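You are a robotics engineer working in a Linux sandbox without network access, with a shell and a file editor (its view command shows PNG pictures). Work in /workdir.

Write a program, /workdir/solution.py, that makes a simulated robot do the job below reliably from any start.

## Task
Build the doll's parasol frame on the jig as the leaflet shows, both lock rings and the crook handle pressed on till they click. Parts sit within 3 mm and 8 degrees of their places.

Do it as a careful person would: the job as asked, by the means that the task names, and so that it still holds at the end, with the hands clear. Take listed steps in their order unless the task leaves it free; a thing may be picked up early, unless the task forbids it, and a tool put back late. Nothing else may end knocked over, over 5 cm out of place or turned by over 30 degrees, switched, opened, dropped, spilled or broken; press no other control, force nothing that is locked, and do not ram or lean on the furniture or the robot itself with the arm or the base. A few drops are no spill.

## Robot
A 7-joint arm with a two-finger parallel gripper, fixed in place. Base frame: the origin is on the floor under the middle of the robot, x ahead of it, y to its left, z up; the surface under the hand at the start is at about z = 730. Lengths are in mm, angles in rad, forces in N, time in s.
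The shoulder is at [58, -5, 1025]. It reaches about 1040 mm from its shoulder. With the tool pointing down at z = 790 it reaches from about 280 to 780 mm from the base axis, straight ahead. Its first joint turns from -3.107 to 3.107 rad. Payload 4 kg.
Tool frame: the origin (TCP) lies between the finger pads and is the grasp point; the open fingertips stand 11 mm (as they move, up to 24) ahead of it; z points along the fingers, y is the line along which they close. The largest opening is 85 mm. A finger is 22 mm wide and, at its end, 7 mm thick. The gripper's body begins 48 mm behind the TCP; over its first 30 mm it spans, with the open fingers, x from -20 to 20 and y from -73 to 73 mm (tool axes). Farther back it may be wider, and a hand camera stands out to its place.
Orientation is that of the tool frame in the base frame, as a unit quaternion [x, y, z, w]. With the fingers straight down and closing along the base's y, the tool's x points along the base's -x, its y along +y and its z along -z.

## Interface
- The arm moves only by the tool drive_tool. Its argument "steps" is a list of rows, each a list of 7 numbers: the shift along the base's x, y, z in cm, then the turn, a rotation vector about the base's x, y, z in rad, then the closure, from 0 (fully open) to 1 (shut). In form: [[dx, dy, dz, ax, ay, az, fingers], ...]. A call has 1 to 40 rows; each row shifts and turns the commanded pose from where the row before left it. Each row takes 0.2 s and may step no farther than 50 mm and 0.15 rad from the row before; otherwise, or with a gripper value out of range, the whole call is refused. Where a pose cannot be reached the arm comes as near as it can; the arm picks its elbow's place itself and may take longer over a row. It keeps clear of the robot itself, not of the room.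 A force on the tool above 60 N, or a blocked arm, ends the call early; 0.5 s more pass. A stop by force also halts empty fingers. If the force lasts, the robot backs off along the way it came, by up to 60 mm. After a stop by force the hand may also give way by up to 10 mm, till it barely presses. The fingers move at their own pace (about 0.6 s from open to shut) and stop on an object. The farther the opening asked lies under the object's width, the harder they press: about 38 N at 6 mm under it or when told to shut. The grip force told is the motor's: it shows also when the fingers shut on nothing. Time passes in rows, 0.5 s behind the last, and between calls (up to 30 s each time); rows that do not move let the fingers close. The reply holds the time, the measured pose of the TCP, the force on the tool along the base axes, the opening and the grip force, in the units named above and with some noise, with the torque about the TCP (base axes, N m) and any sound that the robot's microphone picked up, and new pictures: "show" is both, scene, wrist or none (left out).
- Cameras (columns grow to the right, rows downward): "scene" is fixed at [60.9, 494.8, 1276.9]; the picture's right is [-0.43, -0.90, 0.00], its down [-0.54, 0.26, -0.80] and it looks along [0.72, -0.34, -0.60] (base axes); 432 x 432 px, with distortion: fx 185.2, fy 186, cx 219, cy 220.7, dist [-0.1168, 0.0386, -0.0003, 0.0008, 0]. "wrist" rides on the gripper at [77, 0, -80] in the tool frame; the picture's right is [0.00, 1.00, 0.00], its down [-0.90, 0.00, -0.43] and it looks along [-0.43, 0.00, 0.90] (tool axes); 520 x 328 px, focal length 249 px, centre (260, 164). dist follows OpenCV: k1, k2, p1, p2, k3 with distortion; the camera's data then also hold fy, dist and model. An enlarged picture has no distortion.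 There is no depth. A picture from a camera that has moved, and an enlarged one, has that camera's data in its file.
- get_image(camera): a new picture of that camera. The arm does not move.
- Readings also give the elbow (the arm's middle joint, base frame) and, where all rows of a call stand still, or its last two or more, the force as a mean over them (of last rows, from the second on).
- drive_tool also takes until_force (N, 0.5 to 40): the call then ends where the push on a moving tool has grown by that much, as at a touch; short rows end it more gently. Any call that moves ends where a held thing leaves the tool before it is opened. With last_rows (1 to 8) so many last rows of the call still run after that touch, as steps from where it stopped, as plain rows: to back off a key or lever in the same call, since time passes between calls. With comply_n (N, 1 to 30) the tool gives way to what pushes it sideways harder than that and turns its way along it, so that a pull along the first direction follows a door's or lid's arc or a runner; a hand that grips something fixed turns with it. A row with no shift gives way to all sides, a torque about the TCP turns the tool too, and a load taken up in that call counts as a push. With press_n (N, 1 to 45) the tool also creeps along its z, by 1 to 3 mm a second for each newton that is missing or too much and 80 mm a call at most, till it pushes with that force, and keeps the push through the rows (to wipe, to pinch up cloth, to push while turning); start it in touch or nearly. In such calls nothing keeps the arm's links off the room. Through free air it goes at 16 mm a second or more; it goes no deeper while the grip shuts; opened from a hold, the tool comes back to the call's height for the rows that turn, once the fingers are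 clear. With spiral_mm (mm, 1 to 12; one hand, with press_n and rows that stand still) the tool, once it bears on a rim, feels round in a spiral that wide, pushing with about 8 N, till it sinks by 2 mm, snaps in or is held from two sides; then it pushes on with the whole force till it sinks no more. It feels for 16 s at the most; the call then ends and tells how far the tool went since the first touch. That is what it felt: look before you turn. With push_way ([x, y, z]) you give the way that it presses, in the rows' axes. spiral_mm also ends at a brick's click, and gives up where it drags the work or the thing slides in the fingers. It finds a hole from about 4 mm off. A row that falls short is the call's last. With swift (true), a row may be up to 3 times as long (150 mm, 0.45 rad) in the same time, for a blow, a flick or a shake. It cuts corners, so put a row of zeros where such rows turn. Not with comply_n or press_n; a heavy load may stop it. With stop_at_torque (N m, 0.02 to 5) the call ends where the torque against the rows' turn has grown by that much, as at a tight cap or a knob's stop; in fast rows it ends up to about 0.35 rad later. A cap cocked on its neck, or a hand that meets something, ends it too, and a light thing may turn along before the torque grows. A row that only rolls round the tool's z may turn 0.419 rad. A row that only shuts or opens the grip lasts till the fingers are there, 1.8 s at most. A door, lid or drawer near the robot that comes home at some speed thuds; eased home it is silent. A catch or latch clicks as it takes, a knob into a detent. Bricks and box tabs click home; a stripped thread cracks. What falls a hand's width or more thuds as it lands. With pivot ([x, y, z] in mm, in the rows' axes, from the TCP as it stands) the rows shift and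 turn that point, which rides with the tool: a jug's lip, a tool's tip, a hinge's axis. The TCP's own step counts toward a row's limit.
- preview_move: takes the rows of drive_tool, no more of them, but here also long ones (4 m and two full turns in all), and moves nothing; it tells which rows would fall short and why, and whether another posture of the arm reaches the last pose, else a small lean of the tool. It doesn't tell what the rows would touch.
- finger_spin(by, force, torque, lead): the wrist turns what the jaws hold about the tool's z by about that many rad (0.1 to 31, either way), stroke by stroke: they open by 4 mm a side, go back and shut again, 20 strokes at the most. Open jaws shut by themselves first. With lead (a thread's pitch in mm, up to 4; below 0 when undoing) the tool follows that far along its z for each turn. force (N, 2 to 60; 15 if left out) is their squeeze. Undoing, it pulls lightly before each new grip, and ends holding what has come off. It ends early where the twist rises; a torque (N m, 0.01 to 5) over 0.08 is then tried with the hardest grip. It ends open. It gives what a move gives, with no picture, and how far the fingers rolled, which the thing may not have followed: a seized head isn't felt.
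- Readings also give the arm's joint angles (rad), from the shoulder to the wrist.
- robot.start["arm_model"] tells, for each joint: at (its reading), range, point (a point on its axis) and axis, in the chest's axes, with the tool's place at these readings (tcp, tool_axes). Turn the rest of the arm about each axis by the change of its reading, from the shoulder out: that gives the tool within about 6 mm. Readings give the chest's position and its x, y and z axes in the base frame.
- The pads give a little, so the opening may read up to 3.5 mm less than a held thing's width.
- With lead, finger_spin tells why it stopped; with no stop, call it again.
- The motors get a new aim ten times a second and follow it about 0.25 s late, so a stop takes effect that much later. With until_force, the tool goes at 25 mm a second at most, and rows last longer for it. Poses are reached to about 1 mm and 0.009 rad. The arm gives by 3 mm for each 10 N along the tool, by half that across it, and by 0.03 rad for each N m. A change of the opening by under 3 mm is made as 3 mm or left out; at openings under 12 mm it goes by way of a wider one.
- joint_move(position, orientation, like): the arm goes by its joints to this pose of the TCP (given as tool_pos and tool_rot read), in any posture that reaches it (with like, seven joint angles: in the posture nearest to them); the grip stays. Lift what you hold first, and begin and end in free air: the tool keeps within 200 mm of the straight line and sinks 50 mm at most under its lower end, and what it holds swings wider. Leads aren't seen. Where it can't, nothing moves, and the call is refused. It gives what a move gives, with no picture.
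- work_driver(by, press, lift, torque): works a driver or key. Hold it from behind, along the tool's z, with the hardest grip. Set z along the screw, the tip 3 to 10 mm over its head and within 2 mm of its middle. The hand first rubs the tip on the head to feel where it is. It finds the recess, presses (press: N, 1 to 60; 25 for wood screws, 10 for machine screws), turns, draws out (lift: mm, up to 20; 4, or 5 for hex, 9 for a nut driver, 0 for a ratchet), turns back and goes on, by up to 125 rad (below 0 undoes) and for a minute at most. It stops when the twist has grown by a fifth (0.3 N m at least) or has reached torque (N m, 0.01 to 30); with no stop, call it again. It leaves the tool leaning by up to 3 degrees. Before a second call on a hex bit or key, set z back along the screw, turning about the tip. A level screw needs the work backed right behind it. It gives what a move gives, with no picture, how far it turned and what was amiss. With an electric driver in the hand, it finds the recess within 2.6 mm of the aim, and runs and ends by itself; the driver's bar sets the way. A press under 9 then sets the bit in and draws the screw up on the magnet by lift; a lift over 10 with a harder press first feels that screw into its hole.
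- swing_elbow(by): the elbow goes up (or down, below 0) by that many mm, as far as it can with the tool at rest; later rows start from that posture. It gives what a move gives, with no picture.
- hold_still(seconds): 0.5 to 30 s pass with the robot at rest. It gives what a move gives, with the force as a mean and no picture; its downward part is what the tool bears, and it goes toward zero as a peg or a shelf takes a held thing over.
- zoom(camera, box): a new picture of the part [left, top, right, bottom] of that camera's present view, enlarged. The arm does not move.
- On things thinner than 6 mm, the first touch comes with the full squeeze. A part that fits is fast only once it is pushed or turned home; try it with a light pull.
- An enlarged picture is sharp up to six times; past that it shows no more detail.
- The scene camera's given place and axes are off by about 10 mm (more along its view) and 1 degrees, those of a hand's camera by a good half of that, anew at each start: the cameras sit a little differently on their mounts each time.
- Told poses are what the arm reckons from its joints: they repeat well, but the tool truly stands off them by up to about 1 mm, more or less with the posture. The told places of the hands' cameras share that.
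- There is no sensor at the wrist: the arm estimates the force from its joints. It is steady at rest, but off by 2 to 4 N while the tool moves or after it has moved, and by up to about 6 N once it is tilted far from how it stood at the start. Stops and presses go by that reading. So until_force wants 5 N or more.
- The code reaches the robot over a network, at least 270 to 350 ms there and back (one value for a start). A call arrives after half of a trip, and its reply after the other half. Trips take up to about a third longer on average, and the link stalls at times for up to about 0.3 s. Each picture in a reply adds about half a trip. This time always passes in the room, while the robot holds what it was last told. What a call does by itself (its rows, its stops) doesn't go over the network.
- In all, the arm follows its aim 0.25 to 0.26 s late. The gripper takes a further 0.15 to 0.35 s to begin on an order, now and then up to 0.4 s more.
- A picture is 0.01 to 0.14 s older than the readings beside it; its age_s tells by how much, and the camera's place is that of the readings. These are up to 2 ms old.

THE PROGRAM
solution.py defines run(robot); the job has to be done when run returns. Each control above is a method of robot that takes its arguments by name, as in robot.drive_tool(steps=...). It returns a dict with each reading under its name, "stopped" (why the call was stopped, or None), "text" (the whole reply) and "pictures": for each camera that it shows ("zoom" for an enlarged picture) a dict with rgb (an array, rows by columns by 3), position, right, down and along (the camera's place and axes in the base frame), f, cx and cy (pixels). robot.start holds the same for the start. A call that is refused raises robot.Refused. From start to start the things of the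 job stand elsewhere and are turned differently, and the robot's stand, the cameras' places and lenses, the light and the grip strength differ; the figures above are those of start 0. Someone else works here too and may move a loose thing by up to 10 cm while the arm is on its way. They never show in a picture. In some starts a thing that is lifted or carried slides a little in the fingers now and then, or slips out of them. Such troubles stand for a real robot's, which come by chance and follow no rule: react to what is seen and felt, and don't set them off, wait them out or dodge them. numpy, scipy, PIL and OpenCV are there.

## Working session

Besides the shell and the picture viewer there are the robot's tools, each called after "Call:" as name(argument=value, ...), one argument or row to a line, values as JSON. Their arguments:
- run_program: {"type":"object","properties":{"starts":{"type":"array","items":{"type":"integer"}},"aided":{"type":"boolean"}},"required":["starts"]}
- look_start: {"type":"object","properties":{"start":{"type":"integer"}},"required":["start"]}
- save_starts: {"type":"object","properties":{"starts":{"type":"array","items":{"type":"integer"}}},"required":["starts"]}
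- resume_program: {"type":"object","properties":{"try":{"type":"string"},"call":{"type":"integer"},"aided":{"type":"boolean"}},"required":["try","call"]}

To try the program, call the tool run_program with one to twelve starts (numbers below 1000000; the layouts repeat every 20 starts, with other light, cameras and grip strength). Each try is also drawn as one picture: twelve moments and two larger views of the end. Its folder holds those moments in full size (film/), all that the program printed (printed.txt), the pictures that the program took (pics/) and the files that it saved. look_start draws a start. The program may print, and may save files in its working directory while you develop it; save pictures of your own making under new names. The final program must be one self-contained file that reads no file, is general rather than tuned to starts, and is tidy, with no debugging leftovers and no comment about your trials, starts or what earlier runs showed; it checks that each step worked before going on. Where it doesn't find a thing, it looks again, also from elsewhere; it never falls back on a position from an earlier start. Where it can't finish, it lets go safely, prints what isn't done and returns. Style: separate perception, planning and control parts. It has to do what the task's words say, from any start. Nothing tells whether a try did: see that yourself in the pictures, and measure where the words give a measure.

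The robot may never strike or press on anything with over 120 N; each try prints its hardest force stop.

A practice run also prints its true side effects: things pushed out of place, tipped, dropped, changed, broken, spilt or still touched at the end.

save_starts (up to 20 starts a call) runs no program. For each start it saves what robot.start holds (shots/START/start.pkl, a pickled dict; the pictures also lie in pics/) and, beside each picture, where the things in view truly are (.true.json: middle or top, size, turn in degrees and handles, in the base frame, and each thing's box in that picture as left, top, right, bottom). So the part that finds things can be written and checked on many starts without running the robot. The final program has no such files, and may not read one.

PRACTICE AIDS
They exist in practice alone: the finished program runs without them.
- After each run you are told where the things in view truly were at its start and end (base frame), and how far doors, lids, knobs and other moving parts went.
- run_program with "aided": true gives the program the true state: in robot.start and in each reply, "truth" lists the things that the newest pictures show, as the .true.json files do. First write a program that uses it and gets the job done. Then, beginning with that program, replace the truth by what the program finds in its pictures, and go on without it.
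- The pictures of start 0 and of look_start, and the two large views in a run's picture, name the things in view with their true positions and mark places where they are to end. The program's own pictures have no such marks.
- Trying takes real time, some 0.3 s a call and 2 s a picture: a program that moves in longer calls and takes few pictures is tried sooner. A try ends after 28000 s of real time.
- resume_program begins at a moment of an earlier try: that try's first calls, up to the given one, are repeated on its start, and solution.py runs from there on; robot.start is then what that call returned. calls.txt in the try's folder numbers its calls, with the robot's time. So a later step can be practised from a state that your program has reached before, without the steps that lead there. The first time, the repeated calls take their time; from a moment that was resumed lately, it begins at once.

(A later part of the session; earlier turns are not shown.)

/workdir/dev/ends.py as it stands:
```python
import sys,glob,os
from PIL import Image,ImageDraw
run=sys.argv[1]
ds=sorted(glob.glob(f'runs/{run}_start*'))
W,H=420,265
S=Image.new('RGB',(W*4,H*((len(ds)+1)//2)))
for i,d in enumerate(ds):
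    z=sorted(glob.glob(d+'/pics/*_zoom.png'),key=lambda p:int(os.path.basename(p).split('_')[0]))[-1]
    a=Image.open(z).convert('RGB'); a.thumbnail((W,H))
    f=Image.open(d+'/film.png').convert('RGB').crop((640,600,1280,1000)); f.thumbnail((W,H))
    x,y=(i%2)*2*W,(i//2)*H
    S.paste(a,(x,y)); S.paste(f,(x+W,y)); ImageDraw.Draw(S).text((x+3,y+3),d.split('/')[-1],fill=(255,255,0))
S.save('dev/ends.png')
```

View /workdir/dev/ends.png

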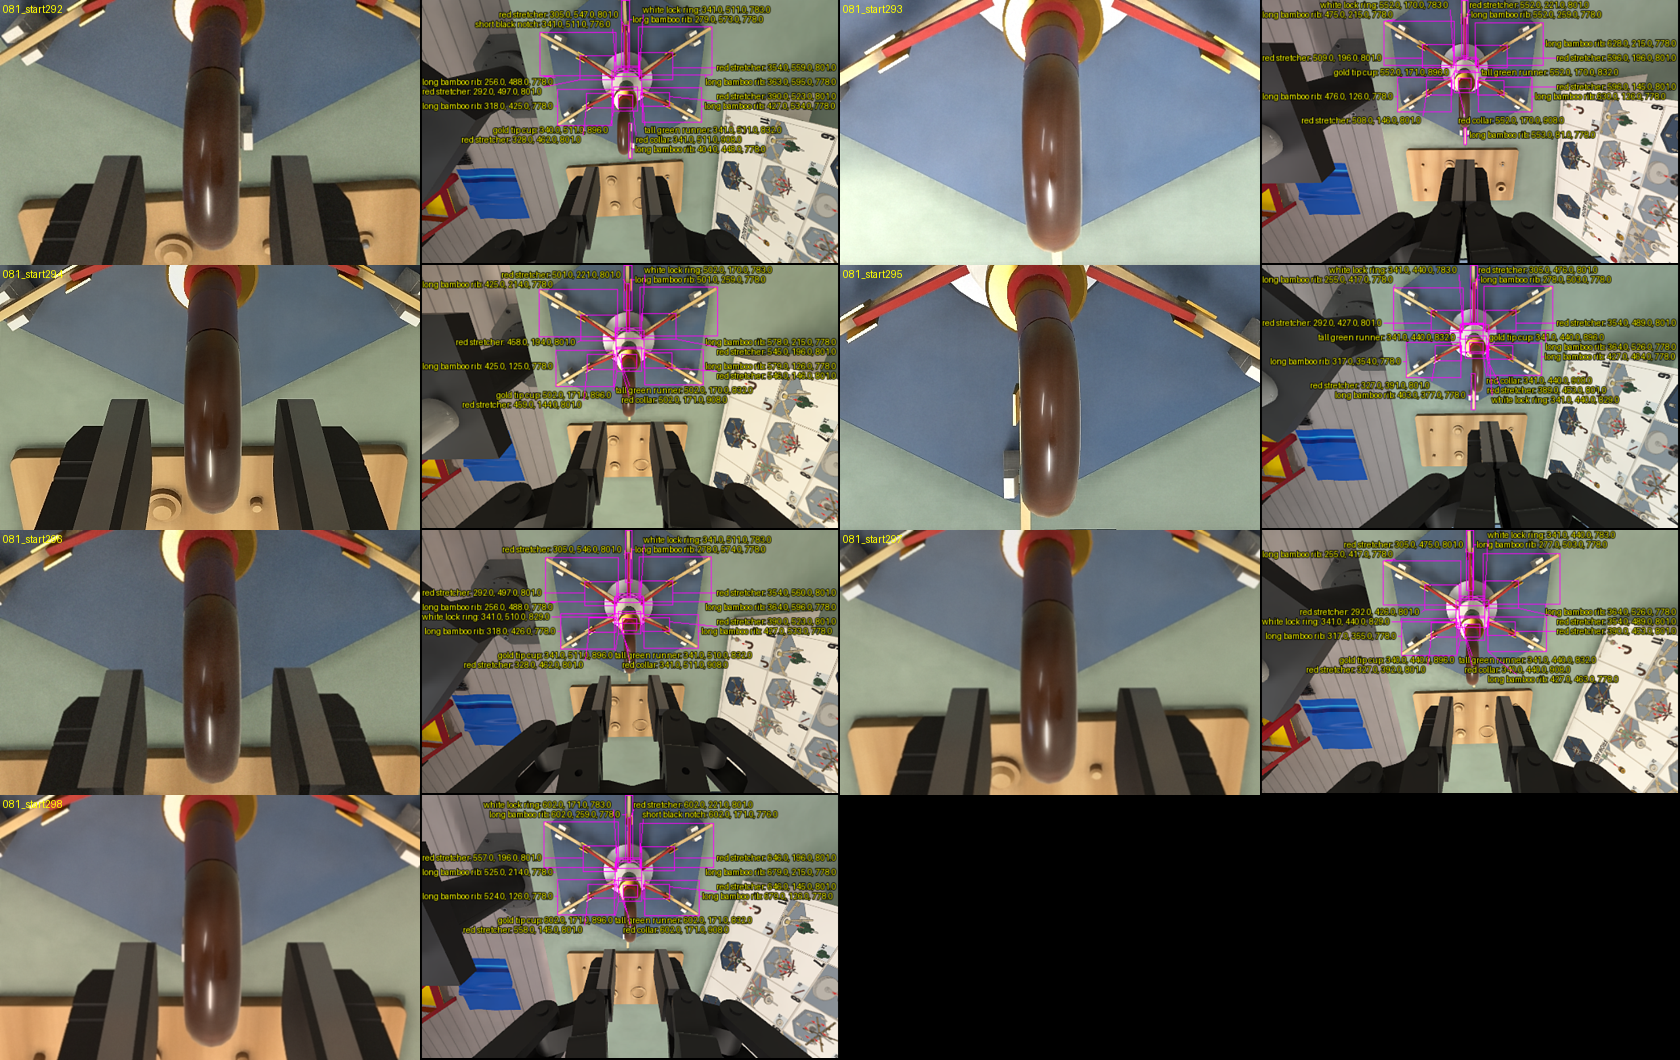

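Call:
run_program(
  starts=[299,300,301,302,303,304,305],
)

```text
start 299: the program ran to its end; ended at 878 s after 380 calls; force stops 0; side effects: none; picture: runs/082_start299/film.png
truly, at the start (base frame, mm): short black notch middle [407.0, -197.0, 742.0], turned 103.0 degrees; yellow stop sleeve middle [582.0, -23.0, 753.0], turned -90.0 degrees; tall green runner middle [718.0, -61.0, 752.0], turned 25.0 degrees; gold tip cup middle [610.0, -190.0, 736.0], turned -172.0 degrees; red collar middle [652.0, -23.0, 751.0], turned -90.0 degrees; long bamboo rib middle [596.0, 610.0, 760.0], turned 5.0 degrees; red stretcher middle [458.0, 597.0, 755.0], turned 5.0 degrees; long bamboo rib middle [599.0, 576.0, 760.0], turned 5.0 degrees; red stretcher middle [461.0, 563.0, 755.0], turned 5.0 degrees; long bamboo rib middle [603.0, 543.0, 760.0], turned 5.0 degrees; red stretcher middle [464.0, 529.0, 755.0], turned 5.0 degrees; long bamboo rib middle [606.0, 509.0, 760.0], turned 5.0 degrees; red stretcher middle [468.0, 496.0, 755.0], turned 5.0 degrees; long bamboo rib middle [609.0, 475.0, 760.0], turned 5.0 degrees; red stretcher middle [471.0, 462.0, 755.0], turned 5.0 degrees; long bamboo rib middle [612.0, 441.0, 760.0], turned 5.0 degrees
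truly, at the end (base frame, mm): short black notch middle [552.0, 220.0, 776.0], turned 91.0 degrees; tall green runner middle [552.0, 220.0, 832.0], turned 90.0 degrees; gold tip cup middle [552.0, 221.0, 896.0], turned -141.0 degrees; red collar middle [552.0, 220.0, 908.0], turned -44.0 degrees; long bamboo rib middle [474.0, 176.0, 778.0], turned -150.0 degrees; red stretcher middle [508.0, 196.0, 801.0], turned -150.0 degrees; long bamboo rib middle [475.0, 264.0, 778.0], turned 150.0 degrees; red stretcher middle [509.0, 246.0, 801.0], turned 151.0 degrees; long bamboo rib middle [552.0, 309.0, 778.0], turned 90.0 degrees; red stretcher middle [553.0, 271.0, 801.0], turned 91.0 degrees; long bamboo rib middle [629.0, 264.0, 778.0], turned 30.0 degrees; red stretcher middle [596.0, 245.0, 801.0], turned 30.0 degrees; long bamboo rib middle [630.0, 176.0, 778.0], turned -30.0 degrees; red stretcher middle [596.0, 195.0, 801.0], turned -30.0 degrees; long bamboo rib middle [552.0, 131.0, 778.0], turned -90.0 degrees; red stretcher middle [551.0, 170.0, 801.0], turned -90.0 degrees
The frame is built.

start 300: the program ran to its end; ended at 898 s after 389 calls; force stops 0; side effects: none; picture: runs/082_start300/film.png
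truly, at the start (base frame, mm): short black notch middle [712.0, -259.0, 748.0], turned -159.0 degrees; yellow stop sleeve middle [582.0, -123.0, 753.0], turned -90.0 degrees; tall green runner middle [414.0, -267.0, 759.0], turned 167.0 degrees; gold tip cup middle [734.0, -183.0, 736.0], turned 130.0 degrees; red collar middle [652.0, -123.0, 751.0], turned -90.0 degrees; long bamboo rib middle [571.0, 515.0, 760.0], turned 5.0 degrees; red stretcher middle [433.0, 502.0, 755.0], turned 5.0 degrees; long bamboo rib middle [574.0, 481.0, 760.0], turned 5.0 degrees; red stretcher middle [436.0, 468.0, 755.0], turned 5.0 degrees; long bamboo rib middle [577.0, 447.0, 760.0], turned 5.0 degrees; red stretcher middle [439.0, 434.0, 755.0], turned 5.0 degrees; long bamboo rib middle [581.0, 413.0, 760.0], turned 5.0 degrees; red stretcher middle [442.0, 400.0, 755.0], turned 5.0 degrees; long bamboo rib middle [584.0, 379.0, 760.0], turned 5.0 degrees; red stretcher middle [446.0, 366.0, 755.0], turned 5.0 degrees; long bamboo rib middle [587.0, 346.0, 760.0], turned 5.0 degrees
truly, at the end (base frame, mm): short black notch middle [552.0, 120.0, 776.0], turned 149.0 degrees; tall green runner middle [552.0, 120.0, 832.0], turned -150.0 degrees; gold tip cup middle [552.0, 120.0, 896.0], turned -172.0 degrees; red collar middle [552.0, 120.0, 908.0], turned -44.0 degrees; long bamboo rib middle [475.0, 76.0, 778.0], turned -150.0 degrees; red stretcher middle [508.0, 96.0, 801.0], turned -149.0 degrees; long bamboo rib middle [475.0, 165.0, 778.0], turned 150.0 degrees; red stretcher middle [507.0, 147.0, 801.0], turned 151.0 degrees; long bamboo rib middle [552.0, 209.0, 778.0], turned 90.0 degrees; red stretcher middle [552.0, 171.0, 801.0], turned 90.0 degrees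; long bamboo rib middle [630.0, 165.0, 778.0], turned 30.0 degrees; red stretcher middle [596.0, 145.0, 801.0], turned 30.0 degrees; long bamboo rib middle [630.0, 76.0, 778.0], turned -30.0 degrees; red stretcher middle [596.0, 95.0, 801.0], turned -30.0 degrees; long bamboo rib middle [553.0, 31.0, 778.0], turned -90.0 degrees; white lock ring middle [552.0, 120.0, 783.0], turned -75.0 degrees
Setback: the arm stopped on its way: stopped in row 8: the held thing left the tool; the commanded pose is now the measured one
The frame is built.

start 301: the program ran to its end; ended at 891 s after 377 calls; force stops 0; side effects: none; picture: runs/082_start301/film.png
truly, at the start (base frame, mm): short black notch middle [504.0, 154.0, 754.0], turned -61.0 degrees; yellow stop sleeve middle [603.0, 286.0, 753.0], turned -48.0 degrees; tall green runner middle [685.0, 149.0, 752.0], turned -98.0 degrees; gold tip cup middle [799.0, 213.0, 736.0], turned -89.0 degrees; red collar middle [655.0, 333.0, 751.0], turned -48.0 degrees; long bamboo rib middle [148.0, 751.0, 760.0], turned 45.0 degrees; red stretcher middle [50.0, 652.0, 755.0], turned 45.0 degrees; long bamboo rib middle [172.0, 727.0, 760.0], turned 45.0 degrees; red stretcher middle [74.0, 628.0, 755.0], turned 45.0 degrees; long bamboo rib middle [196.0, 703.0, 760.0], turned 45.0 degrees; red stretcher middle [99.0, 605.0, 755.0], turned 45.0 degrees; long bamboo rib middle [220.0, 680.0, 760.0], turned 45.0 degrees; red stretcher middle [123.0, 581.0, 755.0], turned 45.0 degrees; long bamboo rib middle [244.0, 656.0, 760.0], turned 45.0 degrees; red stretcher middle [147.0, 557.0, 755.0], turned 45.0 degrees; long bamboo rib middle [269.0, 632.0, 760.0], turned 45.0 degrees
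truly, at the end (base frame, mm): tall green runner middle [412.0, 440.0, 832.0], turned -45.0 degrees; gold tip cup middle [412.0, 440.0, 896.0], turned -74.0 degrees; red collar middle [412.0, 440.0, 908.0], turned -14.0 degrees; long bamboo rib middle [389.0, 355.0, 778.0], turned -105.0 degrees; red stretcher middle [398.0, 391.0, 801.0], turned -105.0 degrees; long bamboo rib middle [326.0, 417.0, 778.0], turned -165.0 degrees; red stretcher middle [362.0, 426.0, 801.0], turned -165.0 degrees; long bamboo rib middle [349.0, 502.0, 778.0], turned 135.0 degrees; red stretcher middle [376.0, 475.0, 801.0], turned 134.0 degrees; long bamboo rib middle [434.0, 525.0, 778.0], turned 75.0 degrees; red stretcher middle [424.0, 489.0, 801.0], turned 74.0 degrees; long bamboo rib middle [497.0, 462.0, 778.0], turned 15.0 degrees; red stretcher middle [460.0, 453.0, 801.0], turned 15.0 degrees; long bamboo rib middle [474.0, 377.0, 778.0], turned -45.0 degrees; white lock ring middle [412.0, 440.0, 783.0], turned -45.0 degrees; white lock ring middle [412.0, 440.0, 829.0], turned 1.0 degrees
The frame is built.

start 302: the program ran to its end; ended at 860 s after 378 calls; force stops 0; side effects: none; picture: runs/082_start302/film.png
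truly, at the start (base frame, mm): short black notch middle [369.0, -107.0, 748.0], turned 100.0 degrees; yellow stop sleeve middle [573.0, -79.0, 753.0], turned -86.0 degrees; tall green runner middle [434.0, -202.0, 764.0], turned -154.0 degrees; gold tip cup middle [737.0, -212.0, 736.0], turned 20.0 degrees; red collar middle [643.0, -74.0, 751.0], turned -86.0 degrees; long bamboo rib middle [626.0, 576.0, 760.0], turned -1.0 degrees; red stretcher middle [487.0, 577.0, 755.0], turned -1.0 degrees; long bamboo rib middle [625.0, 542.0, 760.0], turned -1.0 degrees; red stretcher middle [487.0, 543.0, 755.0], turned -1.0 degrees; long bamboo rib middle [625.0, 508.0, 760.0], turned -1.0 degrees; red stretcher middle [486.0, 509.0, 755.0], turned -1.0 degrees; long bamboo rib middle [624.0, 474.0, 760.0], turned -1.0 degrees; red stretcher middle [486.0, 475.0, 755.0], turned -1.0 degrees; long bamboo rib middle [624.0, 440.0, 760.0], turned -1.0 degrees; red stretcher middle [485.0, 441.0, 755.0], turned -1.0 degrees; long bamboo rib middle [624.0, 406.0, 760.0], turned -1.0 degrees
truly, at the end (base frame, mm): short black notch middle [552.0, 170.0, 776.0], turned 30.0 degrees; tall green runner middle [552.0, 170.0, 832.0], turned -150.0 degrees; gold tip cup middle [552.0, 170.0, 896.0], turned 91.0 degrees; red collar middle [553.0, 170.0, 908.0], turned -60.0 degrees; long bamboo rib middle [475.0, 125.0, 778.0], turned -150.0 degrees; red stretcher middle [508.0, 145.0, 801.0], turned -150.0 degrees; long bamboo rib middle [476.0, 214.0, 778.0], turned 150.0 degrees; red stretcher middle [509.0, 195.0, 801.0], turned 150.0 degrees; long bamboo rib middle [552.0, 259.0, 778.0], turned 90.0 degrees; red stretcher middle [552.0, 220.0, 801.0], turned 90.0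 degrees; long bamboo rib middle [628.0, 214.0, 778.0], turned 30.0 degrees; red stretcher middle [596.0, 195.0, 801.0], turned 30.0 degrees; long bamboo rib middle [629.0, 126.0, 778.0], turned -30.0 degrees; red stretcher middle [596.0, 145.0, 801.0], turned -30.0 degrees; long bamboo rib middle [552.0, 82.0, 778.0], turned -89.0 degrees; white lock ring middle [552.0, 170.0, 783.0], turned -75.0 degrees
The frame is built.

start 303: the program ran to its end; ended at 885 s after 391 calls; force stops 0; side effects: none; picture: runs/082_start303/film.png
truly, at the start (base frame, mm): short black notch middle [477.0, 194.0, 754.0], turned 41.0 degrees; yellow stop sleeve middle [569.0, 325.0, 753.0], turned -45.0 degrees; tall green runner middle [588.0, 104.0, 752.0], turned 78.0 degrees; gold tip cup middle [660.0, 180.0, 736.0], turned -20.0 degrees; red collar middle [619.0, 374.0, 751.0], turned -45.0 degrees; long bamboo rib middle [118.0, 793.0, 760.0], turned 55.0 degrees; red stretcher middle [39.0, 679.0, 755.0], turned 55.0 degrees; long bamboo rib middle [146.0, 773.0, 760.0], turned 55.0 degrees; red stretcher middle [67.0, 659.0, 755.0], turned 55.0 degrees; long bamboo rib middle [174.0, 754.0, 760.0], turned 55.0 degrees; red stretcher middle [95.0, 640.0, 755.0], turned 55.0 degrees; long bamboo rib middle [202.0, 734.0, 760.0], turned 55.0 degrees; red stretcher middle [123.0, 621.0, 755.0], turned 55.0 degrees; long bamboo rib middle [230.0, 715.0, 760.0], turned 55.0 degrees; red stretcher middle [151.0, 601.0, 755.0], turned 55.0 degrees; long bamboo rib middle [258.0, 695.0, 760.0], turned 55.0 degrees
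truly, at the end (base frame, mm): tall green runner middle [376.0, 475.0, 832.0], turned 135.0 degrees; gold tip cup middle [376.0, 475.0, 896.0], turned 8.0 degrees; red collar middle [376.0, 475.0, 908.0], turned 0.0 degrees; long bamboo rib middle [353.0, 390.0, 778.0], turned -105.0 degrees; red stretcher middle [363.0, 426.0, 801.0], turned -106.0 degrees; long bamboo rib middle [291.0, 453.0, 778.0], turned -165.0 degrees; red stretcher middle [327.0, 462.0, 801.0], turned -165.0 degrees; long bamboo rib middle [315.0, 537.0, 778.0], turned 135.0 degrees; red stretcher middle [341.0, 511.0, 801.0], turned 135.0 degrees; long bamboo rib middle [399.0, 561.0, 778.0], turned 75.0 degrees; red stretcher middle [389.0, 524.0, 801.0], turned 75.0 degrees; long bamboo rib middle [462.0, 498.0, 778.0], turned 15.0 degrees; red stretcher middle [425.0, 488.0, 801.0], turned 15.0 degrees; long bamboo rib middle [440.0, 413.0, 778.0], turned -45.0 degrees; white lock ring middle [376.0, 475.0, 783.0], turned -30.0 degrees; white lock ring middle [376.0, 475.0, 829.0], turned 0.0 degrees
Setback: the notch isn't where it was
The frame is built.

start 304: the program ran to its end; ended at 1113 s after 458 calls; force stops 0; side effects: none; picture: runs/082_start304/film.png
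truly, at the start (base frame, mm): short black notch middle [379.0, 105.0, 751.0], turned -1.0 degrees; yellow stop sleeve middle [499.0, 254.0, 753.0], turned -45.0 degrees; tall green runner middle [453.0, 26.0, 759.0], turned 12.0 degrees; gold tip cup middle [576.0, 49.0, 736.0], turned 81.0 degrees; red collar middle [548.0, 303.0, 751.0], turned -45.0 degrees; long bamboo rib middle [46.0, 734.0, 760.0], turned 56.0 degrees; red stretcher middle [-31.0, 619.0, 755.0], turned 56.0 degrees; long bamboo rib middle [75.0, 715.0, 760.0], turned 56.0 degrees; red stretcher middle [-3.0, 600.0, 755.0], turned 56.0 degrees; long bamboo rib middle [103.0, 696.0, 760.0], turned 56.0 degrees; red stretcher middle [25.0, 581.0, 755.0], turned 56.0 degrees; long bamboo rib middle [131.0, 677.0, 760.0], turned 56.0 degrees; red stretcher middle [53.0, 562.0, 755.0], turned 56.0 degrees; long bamboo rib middle [159.0, 658.0, 760.0], turned 56.0 degrees; red stretcher middle [81.0, 543.0, 755.0], turned 56.0 degrees; long bamboo rib middle [187.0, 639.0, 760.0], turned 56.0 degrees
truly, at the end (base frame, mm): short black notch middle [305.0, 404.0, 776.0], turned 74.0 degrees; tall green runner middle [305.0, 404.0, 832.0], turned 74.0 degrees; gold tip cup middle [306.0, 404.0, 896.0], turned -178.0 degrees; red collar middle [306.0, 404.0, 908.0], turned 74.0 degrees; long bamboo rib middle [283.0, 318.0, 778.0], turned -105.0 degrees; red stretcher middle [292.0, 356.0, 801.0], turned -105.0 degrees; long bamboo rib middle [220.0, 381.0, 778.0], turned -165.0 degrees; red stretcher middle [256.0, 392.0, 801.0], turned -165.0 degrees; long bamboo rib middle [242.0, 467.0, 778.0], turned 135.0 degrees; red stretcher middle [270.0, 440.0, 801.0], turned 135.0 degrees; long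 bamboo rib middle [328.0, 489.0, 778.0], turned 75.0 degrees; red stretcher middle [319.0, 453.0, 801.0], turned 75.0 degrees; long bamboo rib middle [391.0, 428.0, 778.0], turned 15.0 degrees; red stretcher middle [354.0, 418.0, 801.0], turned 15.0 degrees; long bamboo rib middle [368.0, 342.0, 778.0], turned -45.0 degrees; red stretcher middle [341.0, 369.0, 801.0], turned -45.0 degrees
Setback: the arm stopped on its way: stopped in row 6: the held thing left the tool; the commanded pose is now the measured one
Setback: the arm stopped on its way: stopped in row 6: the held thing left the tool; the commanded pose is now the measured one
Setback: the arm stopped on its way: stopped in row 10: the held thing left the tool; the commanded pose is now the measured one
The frame is built.

start 305: the program ran to its end; ended at 872 s after 376 calls; force stops 0; side effects: none; picture: runs/082_start305/film.png
truly, at the start (base frame, mm): short black notch middle [457.0, -82.0, 754.0], turned -89.0 degrees; yellow stop sleeve middle [597.0, -80.0, 753.0], turned -89.0 degrees; tall green runner middle [394.0, -216.0, 752.0], turned 57.0 degrees; gold tip cup middle [624.0, -271.0, 736.0], turned 33.0 degrees; red collar middle [667.0, -79.0, 751.0], turned -89.0 degrees; long bamboo rib middle [573.0, 589.0, 760.0], turned 13.0 degrees; long bamboo rib middle [580.0, 556.0, 760.0], turned 13.0 degrees; long bamboo rib middle [588.0, 523.0, 760.0], turned 13.0 degrees; long bamboo rib middle [596.0, 490.0, 760.0], turned 13.0 degrees; long bamboo rib middle [603.0, 457.0, 760.0], turned 13.0 degrees; red stretcher middle [468.0, 425.0, 755.0], turned 13.0 degrees; long bamboo rib middle [611.0, 424.0, 760.0], turned 13.0 degrees; red stretcher middle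 [476.0, 392.0, 755.0], turned 13.0 degrees; white lock ring middle [527.0, -81.0, 752.0], turned -89.0 degrees; white lock ring middle [528.0, -165.0, 752.0], turned -89.0 degrees; crook handle middle [668.0, -171.0, 774.0], turned -89.0 degrees
truly, at the end (base frame, mm): short black notch middle [552.0, 170.0, 776.0], turned -90.0 degrees; tall green runner middle [552.0, 170.0, 832.0], turned 90.0 degrees; gold tip cup middle [552.0, 171.0, 896.0], turned 97.0 degrees; red collar middle [552.0, 170.0, 908.0], turned -75.0 degrees; long bamboo rib middle [476.0, 126.0, 778.0], turned -150.0 degrees; red stretcher middle [509.0, 145.0, 801.0], turned -150.0 degrees; long bamboo rib middle [474.0, 214.0, 778.0], turned 150.0 degrees; red stretcher middle [508.0, 195.0, 801.0], turned 150.0 degrees; long bamboo rib middle [552.0, 259.0, 778.0], turned 90.0 degrees; red stretcher middle [552.0, 221.0, 801.0], turned 90.0 degrees; long bamboo rib middle [629.0, 214.0, 778.0], turned 30.0 degrees; red stretcher middle [596.0, 195.0, 801.0], turned 30.0 degrees; long bamboo rib middle [629.0, 126.0, 778.0], turned -30.0 degrees; red stretcher middle [596.0, 145.0, 801.0], turned -30.0 degrees; long bamboo rib middle [552.0, 82.0, 778.0], turned -90.0 degrees; red stretcher middle [553.0, 120.0, 801.0], turned -90.0 degrees
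The frame is built.
```

```bash
cd /workdir && python3 dev/ends.py 082
```

```text
(no output)
```

View /workdir/dev/ends.png

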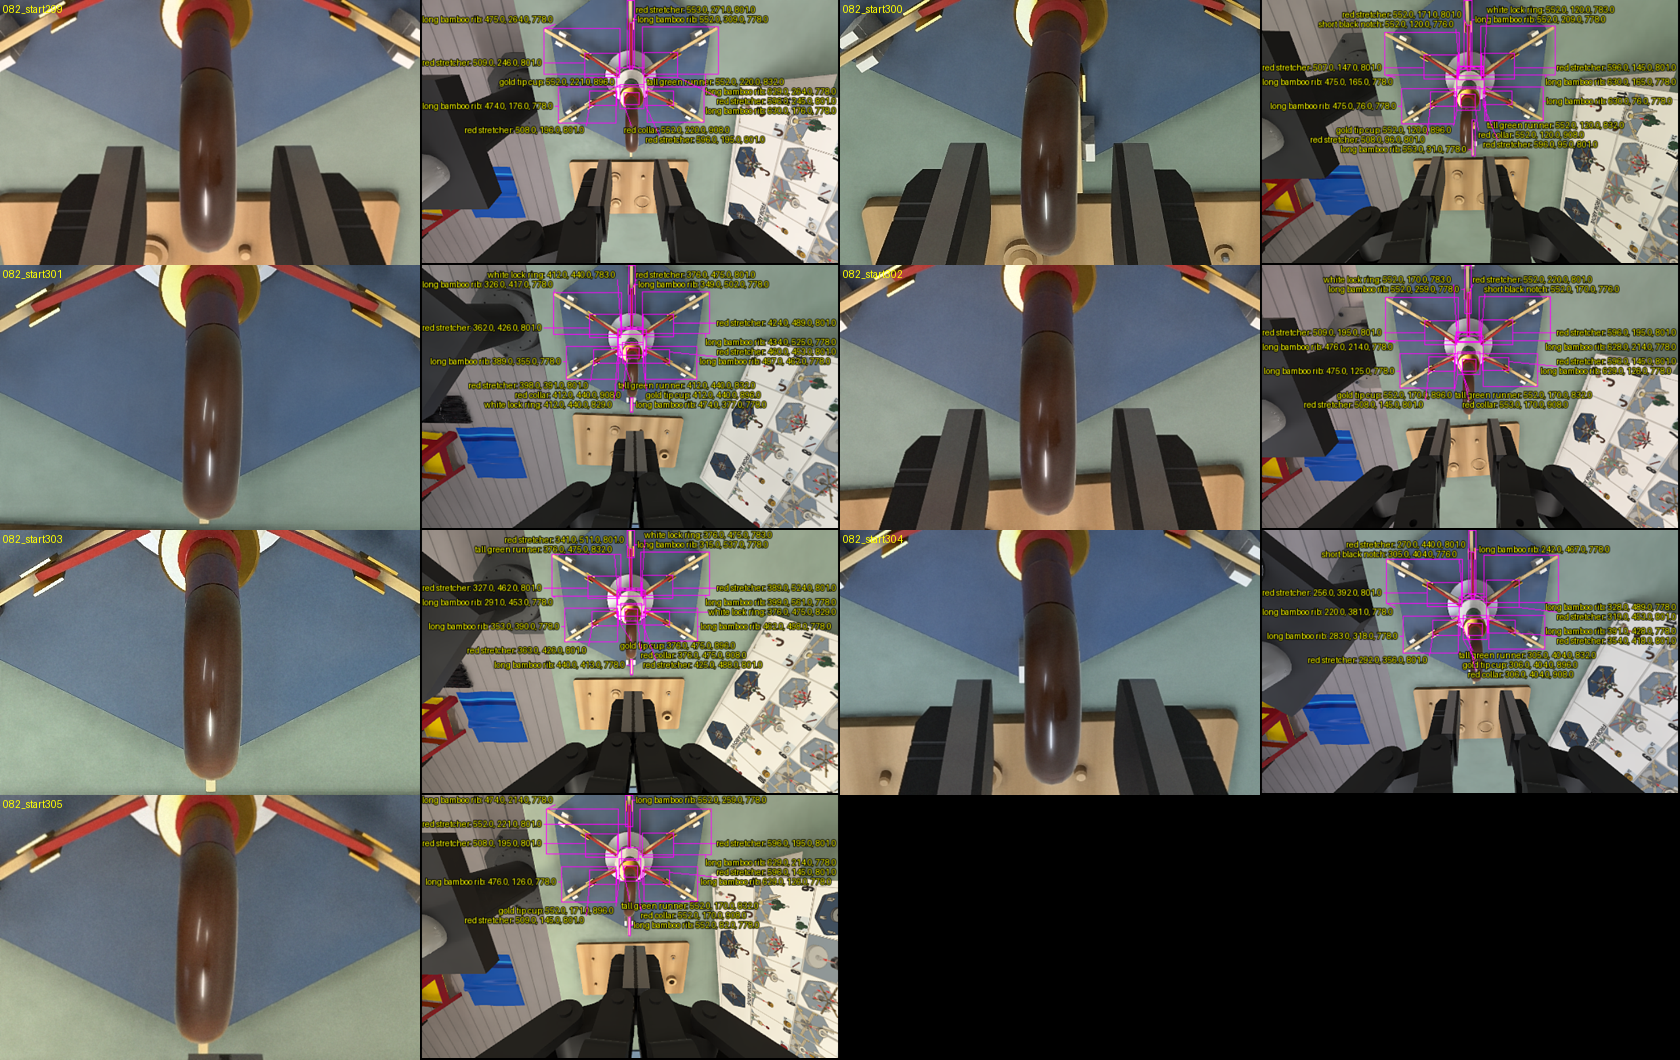

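Call:
run_program(
  starts=[306,307,308,309,310,311],
)

```text
start 306: the program ran to its end; ended at 888 s after 383 calls; force stops 0; side effects: none; picture: runs/083_start306/film.png
truly, at the start (base frame, mm): short black notch middle [767.0, -220.0, 748.0], turned 69.0 degrees; yellow stop sleeve middle [632.0, -123.0, 753.0], turned -90.0 degrees; tall green runner middle [429.0, -195.0, 758.0], turned -100.0 degrees; gold tip cup middle [483.0, -307.0, 736.0], turned -116.0 degrees; long bamboo rib middle [661.0, 525.0, 760.0], turned -12.0 degrees; red stretcher middle [525.0, 554.0, 755.0], turned -12.0 degrees; long bamboo rib middle [654.0, 492.0, 760.0], turned -12.0 degrees; red stretcher middle [518.0, 520.0, 755.0], turned -12.0 degrees; long bamboo rib middle [647.0, 459.0, 760.0], turned -12.0 degrees; red stretcher middle [511.0, 487.0, 755.0], turned -12.0 degrees; long bamboo rib middle [640.0, 425.0, 760.0], turned -12.0 degrees; red stretcher middle [504.0, 454.0, 755.0], turned -12.0 degrees; long bamboo rib middle [633.0, 392.0, 760.0], turned -12.0 degrees; red stretcher middle [497.0, 420.0, 755.0], turned -12.0 degrees; long bamboo rib middle [626.0, 359.0, 760.0], turned -12.0 degrees; red stretcher middle [490.0, 387.0, 755.0], turned -12.0 degrees
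truly, at the end (base frame, mm): tall green runner middle [602.0, 120.0, 832.0], turned 151.0 degrees; gold tip cup middle [603.0, 120.0, 896.0], turned -73.0 degrees; red collar middle [602.0, 120.0, 908.0], turned -45.0 degrees; long bamboo rib middle [526.0, 75.0, 778.0], turned -150.0 degrees; red stretcher middle [559.0, 94.0, 801.0], turned -150.0 degrees; long bamboo rib middle [527.0, 164.0, 778.0], turned 150.0 degrees; red stretcher middle [559.0, 145.0, 801.0], turned 150.0 degrees; long bamboo rib middle [602.0, 209.0, 778.0], turned 90.0 degrees; red stretcher middle [603.0, 170.0, 801.0], turned 90.0 degrees; long bamboo rib middle [679.0, 164.0, 778.0], turned 30.0 degrees; red stretcher middle [646.0, 145.0, 801.0], turned 30.0 degrees; long bamboo rib middle [679.0, 76.0, 778.0], turned -30.0 degrees; red stretcher middle [646.0, 95.0, 801.0], turned -30.0 degrees; long bamboo rib middle [603.0, 31.0, 778.0], turned -90.0 degrees; red stretcher middle [603.0, 70.0, 801.0], turned -89.0 degrees; white lock ring middle [602.0, 120.0, 783.0], turned -74.0 degrees
The frame is built.

start 307: the program ran to its end; ended at 965 s after 407 calls; force stops 0; side effects: none; picture: runs/083_start307/film.png
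truly, at the start (base frame, mm): short black notch middle [515.0, 98.0, 750.0], turned 95.0 degrees; yellow stop sleeve middle [597.0, 275.0, 753.0], turned -37.0 degrees; tall green runner middle [575.0, 47.0, 759.0], turned 136.0 degrees; gold tip cup middle [725.0, 215.0, 743.0], turned -117.0 degrees; long bamboo rib middle [164.0, 744.0, 760.0], turned 45.0 degrees; red stretcher middle [67.0, 645.0, 755.0], turned 45.0 degrees; long bamboo rib middle [188.0, 720.0, 760.0], turned 45.0 degrees; red stretcher middle [91.0, 621.0, 755.0], turned 45.0 degrees; long bamboo rib middle [213.0, 696.0, 760.0], turned 45.0 degrees; red stretcher middle [115.0, 598.0, 755.0], turned 45.0 degrees; long bamboo rib middle [237.0, 673.0, 760.0], turned 45.0 degrees; red stretcher middle [140.0, 574.0, 755.0], turned 45.0 degrees; long bamboo rib middle [261.0, 649.0, 760.0], turned 45.0 degrees; red stretcher middle [164.0, 550.0, 755.0], turned 45.0 degrees; long bamboo rib middle [285.0, 625.0, 760.0], turned 45.0 degrees; red stretcher middle [188.0, 526.0, 755.0], turned 45.0 degrees
truly, at the end (base frame, mm): short black notch middle [412.0, 440.0, 776.0], turned -165.0 degrees; tall green runner middle [412.0, 440.0, 832.0], turned -165.0 degrees; gold tip cup middle [411.0, 440.0, 896.0], turned -93.0 degrees; red collar middle [412.0, 440.0, 908.0], turned -14.0 degrees; long bamboo rib middle [389.0, 355.0, 778.0], turned -105.0 degrees; red stretcher middle [399.0, 391.0, 801.0], turned -105.0 degrees; long bamboo rib middle [325.0, 416.0, 778.0], turned -165.0 degrees; red stretcher middle [363.0, 426.0, 801.0], turned -165.0 degrees; red stretcher middle [376.0, 476.0, 801.0], turned 135.0 degrees; long bamboo rib middle [435.0, 526.0, 778.0], turned 75.0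 degrees; red stretcher middle [425.0, 488.0, 801.0], turned 75.0 degrees; long bamboo rib middle [497.0, 462.0, 778.0], turned 15.0 degrees; red stretcher middle [460.0, 453.0, 801.0], turned 15.0 degrees; long bamboo rib middle [475.0, 377.0, 778.0], turned -45.0 degrees; white lock ring middle [412.0, 440.0, 783.0], turned -29.0 degrees; white lock ring middle [412.0, 440.0, 829.0], turned -15.0 degrees
Setback: the arm stopped on its way: stopped in row 6: the held thing left the tool; the commanded pose is now the measured one
The frame is built.

start 308: the program ran to its end; ended at 820 s after 364 calls; force stops 0; side effects: none; picture: runs/083_start308/film.png
truly, at the start (base frame, mm): short black notch middle [391.0, -94.0, 749.0], turned 14.0 degrees; yellow stop sleeve middle [589.0, -75.0, 753.0], turned -89.0 degrees; tall green runner middle [395.0, -172.0, 759.0], turned -174.0 degrees; gold tip cup middle [467.0, -249.0, 736.0], turned -139.0 degrees; long bamboo rib middle [585.0, 566.0, 760.0], turned 4.0 degrees; red stretcher middle [447.0, 558.0, 755.0], turned 4.0 degrees; long bamboo rib middle [587.0, 533.0, 760.0], turned 4.0 degrees; red stretcher middle [449.0, 524.0, 755.0], turned 4.0 degrees; long bamboo rib middle [589.0, 499.0, 760.0], turned 4.0 degrees; red stretcher middle [451.0, 490.0, 755.0], turned 4.0 degrees; long bamboo rib middle [592.0, 465.0, 760.0], turned 4.0 degrees; red stretcher middle [453.0, 456.0, 755.0], turned 4.0 degrees; long bamboo rib middle [594.0, 431.0, 760.0], turned 4.0 degrees; red stretcher middle [455.0, 422.0, 755.0], turned 4.0 degrees; long bamboo rib middle [596.0, 397.0, 760.0], turned 4.0 degrees; red stretcher middle [457.0, 388.0, 755.0], turned 4.0 degrees
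truly, at the end (base frame, mm): tall green runner middle [552.0, 170.0, 832.0], turned 90.0 degrees; gold tip cup middle [552.0, 171.0, 896.0], turned -95.0 degrees; red collar middle [552.0, 170.0, 908.0], turned -45.0 degrees; long bamboo rib middle [476.0, 126.0, 778.0], turned -150.0 degrees; red stretcher middle [508.0, 145.0, 801.0], turned -150.0 degrees; long bamboo rib middle [476.0, 215.0, 778.0], turned 150.0 degrees; red stretcher middle [509.0, 196.0, 801.0], turned 150.0 degrees; long bamboo rib middle [552.0, 259.0, 778.0], turned 90.0 degrees; red stretcher middle [552.0, 221.0, 801.0], turned 90.0 degrees; long bamboo rib middle [629.0, 215.0, 778.0], turned 30.0 degrees; red stretcher middle [596.0, 195.0, 801.0], turned 31.0 degrees; long bamboo rib middle [630.0, 126.0, 778.0], turned -30.0 degrees; red stretcher middle [596.0, 145.0, 801.0], turned -30.0 degrees; long bamboo rib middle [553.0, 82.0, 778.0], turned -90.0 degrees; white lock ring middle [552.0, 170.0, 783.0], turned -74.0 degrees; white lock ring middle [552.0, 170.0, 829.0], turned -75.0 degrees
The frame is built.

start 309: the program ran to its end; ended at 1018 s after 421 calls; force stops 0; side effects: none; picture: runs/083_start309/film.png
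truly, at the start (base frame, mm): short black notch middle [442.0, -73.0, 754.0], turned -90.0 degrees; yellow stop sleeve middle [582.0, -73.0, 753.0], turned -90.0 degrees; tall green runner middle [442.0, -236.0, 752.0], turned 33.0 degrees; gold tip cup middle [373.0, -148.0, 736.0], turned 105.0 degrees; red collar middle [652.0, -73.0, 751.0], turned -90.0 degrees; long bamboo rib middle [598.0, 589.0, 760.0], turned 3.0 degrees; red stretcher middle [459.0, 583.0, 755.0], turned 3.0 degrees; long bamboo rib middle [600.0, 555.0, 760.0], turned 3.0 degrees; red stretcher middle [461.0, 549.0, 755.0], turned 3.0 degrees; long bamboo rib middle [601.0, 521.0, 760.0], turned 3.0 degrees; red stretcher middle [462.0, 515.0, 755.0], turned 3.0 degrees; long bamboo rib middle [603.0, 487.0, 760.0], turned 3.0 degrees; red stretcher middle [464.0, 481.0, 755.0], turned 3.0 degrees; long bamboo rib middle [604.0, 453.0, 760.0], turned 3.0 degrees; red stretcher middle [466.0, 447.0, 755.0], turned 3.0 degrees; long bamboo rib middle [606.0, 419.0, 760.0], turned 3.0 degrees
truly, at the end (base frame, mm): short black notch middle [552.0, 170.0, 776.0], turned -30.0 degrees; tall green runner middle [552.0, 170.0, 832.0], turned 90.0 degrees; gold tip cup middle [552.0, 170.0, 896.0], turned 128.0 degrees; red collar middle [552.0, 170.0, 908.0], turned -60.0 degrees; long bamboo rib middle [476.0, 126.0, 778.0], turned -150.0 degrees; red stretcher middle [508.0, 145.0, 801.0], turned -150.0 degrees; long bamboo rib middle [476.0, 215.0, 778.0], turned 150.0 degrees; red stretcher middle [508.0, 196.0, 801.0], turned 150.0 degrees; long bamboo rib middle [553.0, 258.0, 778.0], turned 90.0 degrees; red stretcher middle [553.0, 220.0, 801.0], turned 90.0 degrees; long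 bamboo rib middle [629.0, 215.0, 778.0], turned 30.0 degrees; red stretcher middle [596.0, 195.0, 801.0], turned 31.0 degrees; long bamboo rib middle [629.0, 126.0, 778.0], turned -30.0 degrees; red stretcher middle [596.0, 145.0, 801.0], turned -30.0 degrees; long bamboo rib middle [552.0, 82.0, 778.0], turned -90.0 degrees; red stretcher middle [553.0, 119.0, 801.0], turned -91.0 degrees
Setback: the arm stopped on its way: stopped in row 5: the held thing left the tool; the commanded pose is now the measured one
Setback: the arm stopped on its way: stopped in row 7: the held thing left the tool; the commanded pose is now the measured one
The frame is built.

start 310: the program ran to its end; ended at 1064 s after 450 calls; force stops 0; side effects: none; picture: runs/083_start310/film.png
truly, at the start (base frame, mm): short black notch middle [442.0, -73.0, 754.0], turned -90.0 degrees; yellow stop sleeve middle [582.0, -73.0, 753.0], turned -90.0 degrees; tall green runner middle [533.0, -241.0, 752.0], turned -85.0 degrees; gold tip cup middle [730.0, -117.0, 736.0], turned 156.0 degrees; long bamboo rib middle [601.0, 573.0, 760.0], turned -7.0 degrees; red stretcher middle [464.0, 589.0, 755.0], turned -7.0 degrees; long bamboo rib middle [598.0, 539.0, 760.0], turned -7.0 degrees; red stretcher middle [460.0, 555.0, 755.0], turned -7.0 degrees; long bamboo rib middle [594.0, 506.0, 760.0], turned -7.0 degrees; red stretcher middle [456.0, 521.0, 755.0], turned -7.0 degrees; long bamboo rib middle [590.0, 472.0, 760.0], turned -7.0 degrees; red stretcher middle [452.0, 488.0, 755.0], turned -7.0 degrees; long bamboo rib middle [586.0, 438.0, 760.0], turned -7.0 degrees; red stretcher middle [448.0, 454.0, 755.0], turned -7.0 degrees; long bamboo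 rib middle [582.0, 404.0, 760.0], turned -7.0 degrees; red stretcher middle [444.0, 420.0, 755.0], turned -7.0 degrees
truly, at the end (base frame, mm): short black notch middle [552.0, 170.0, 776.0], turned -90.0 degrees; tall green runner middle [552.0, 170.0, 832.0], turned -30.0 degrees; gold tip cup middle [552.0, 170.0, 896.0], turned -141.0 degrees; red collar middle [552.0, 170.0, 908.0], turned -75.0 degrees; long bamboo rib middle [475.0, 125.0, 778.0], turned -150.0 degrees; red stretcher middle [508.0, 145.0, 801.0], turned -150.0 degrees; long bamboo rib middle [475.0, 214.0, 778.0], turned 150.0 degrees; red stretcher middle [508.0, 195.0, 801.0], turned 150.0 degrees; long bamboo rib middle [552.0, 258.0, 778.0], turned 90.0 degrees; red stretcher middle [552.0, 220.0, 801.0], turned 90.0 degrees; long bamboo rib middle [629.0, 215.0, 778.0], turned 30.0 degrees; red stretcher middle [596.0, 195.0, 801.0], turned 30.0 degrees; long bamboo rib middle [629.0, 126.0, 778.0], turned -30.0 degrees; red stretcher middle [596.0, 145.0, 801.0], turned -30.0 degrees; long bamboo rib middle [552.0, 81.0, 778.0], turned -90.0 degrees; red stretcher middle [552.0, 119.0, 801.0], turned -90.0 degrees
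Setback: the arm stopped on its way: stopped in row 7: the held thing left the tool; the commanded pose is now the measured one
Setback: the arm stopped on its way: stopped in row 7: the held thing left the tool; the commanded pose is now the measured one
The frame is built.

start 311: the program ran to its end; ended at 925 s after 396 calls; force stops 0; side effects: none; picture: runs/083_start311/film.png
truly, at the start (base frame, mm): short black notch middle [454.0, 74.0, 742.0], turned -135.0 degrees; yellow stop sleeve middle [499.0, 325.0, 753.0], turned -45.0 degrees; tall green runner middle [575.0, 176.0, 752.0], turned -115.0 degrees; gold tip cup middle [598.0, 247.0, 748.0], turned -150.0 degrees; red collar middle [548.0, 374.0, 751.0], turned -45.0 degrees; long bamboo rib middle [74.0, 822.0, 760.0], turned 37.0 degrees; red stretcher middle [-37.0, 739.0, 755.0], turned 37.0 degrees; long bamboo rib middle [94.0, 795.0, 760.0], turned 37.0 degrees; red stretcher middle [-17.0, 712.0, 755.0], turned 37.0 degrees; long bamboo rib middle [114.0, 768.0, 760.0], turned 37.0 degrees; red stretcher middle [3.0, 684.0, 755.0], turned 37.0 degrees; long bamboo rib middle [135.0, 740.0, 760.0], turned 37.0 degrees; red stretcher middle [24.0, 657.0, 755.0], turned 37.0 degrees; long bamboo rib middle [155.0, 713.0, 760.0], turned 37.0 degrees; red stretcher middle [44.0, 630.0, 755.0], turned 37.0 degrees; long bamboo rib middle [175.0, 686.0, 760.0], turned 37.0 degrees
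truly, at the end (base frame, mm): tall green runner middle [306.0, 476.0, 832.0], turned -45.0 degrees; gold tip cup middle [305.0, 475.0, 896.0], turned -85.0 degrees; red collar middle [305.0, 476.0, 908.0], turned -30.0 degrees; long bamboo rib middle [282.0, 389.0, 778.0], turned -105.0 degrees; red stretcher middle [293.0, 427.0, 801.0], turned -105.0 degrees; long bamboo rib middle [220.0, 452.0, 778.0], turned -165.0 degrees; red stretcher middle [257.0, 463.0, 801.0], turned -164.0 degrees; long bamboo rib middle [243.0, 537.0, 778.0], turned 135.0 degrees; red stretcher middle [270.0, 511.0, 801.0], turned 135.0 degrees; long bamboo rib middle [328.0, 559.0, 778.0], turned 75.0 degrees; red stretcher middle [319.0, 524.0, 801.0], turned 75.0 degrees; long bamboo rib middle [392.0, 499.0, 778.0], turned 15.0 degrees; red stretcher middle [355.0, 488.0, 801.0], turned 15.0 degrees; long bamboo rib middle [369.0, 413.0, 778.0], turned -45.0 degrees; white lock ring middle [306.0, 475.0, 783.0], turned -16.0 degrees; white lock ring middle [306.0, 476.0, 829.0], turned -30.0 degrees
The frame is built.
```

```bash
cd /workdir && python3 dev/ends.py 083; for d in runs/08[123]_start*; do echo -n "$(basename $d) slips=$(grep -c 'held thing left\|slipped' $d/printed.txt) setbacks=$(grep -c Setback $d/printed.txt) "; tail -1 $d/printed.txt; done
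```

```text
081_start292 slips=2 setbacks=2 The frame is built.
081_start293 slips=2 setbacks=2 The frame is built.
081_start294 slips=0 setbacks=0 The frame is built.
081_start295 slips=0 setbacks=0 The frame is built.
081_start296 slips=0 setbacks=0 The frame is built.
081_start297 slips=2 setbacks=2 The frame is built.
081_start298 slips=1 setbacks=1 The frame is built.
082_start299 slips=0 setbacks=0 The frame is built.
082_start300 slips=1 setbacks=1 The frame is built.
082_start301 slips=0 setbacks=0 The frame is built.
082_start302 slips=0 setbacks=0 The frame is built.
082_start303 slips=0 setbacks=1 The frame is built.
082_start304 slips=3 setbacks=3 The frame is built.
082_start305 slips=0 setbacks=0 The frame is built.
083_start306 slips=0 setbacks=0 The frame is built.
083_start307 slips=1 setbacks=1 The frame is built.
083_start308 slips=0 setbacks=0 The frame is built.
083_start309 slips=2 setbacks=2 The frame is built.
083_start310 slips=2 setbacks=2 The frame is built.
083_start311 slips=0 setbacks=0 The frame is built.
```

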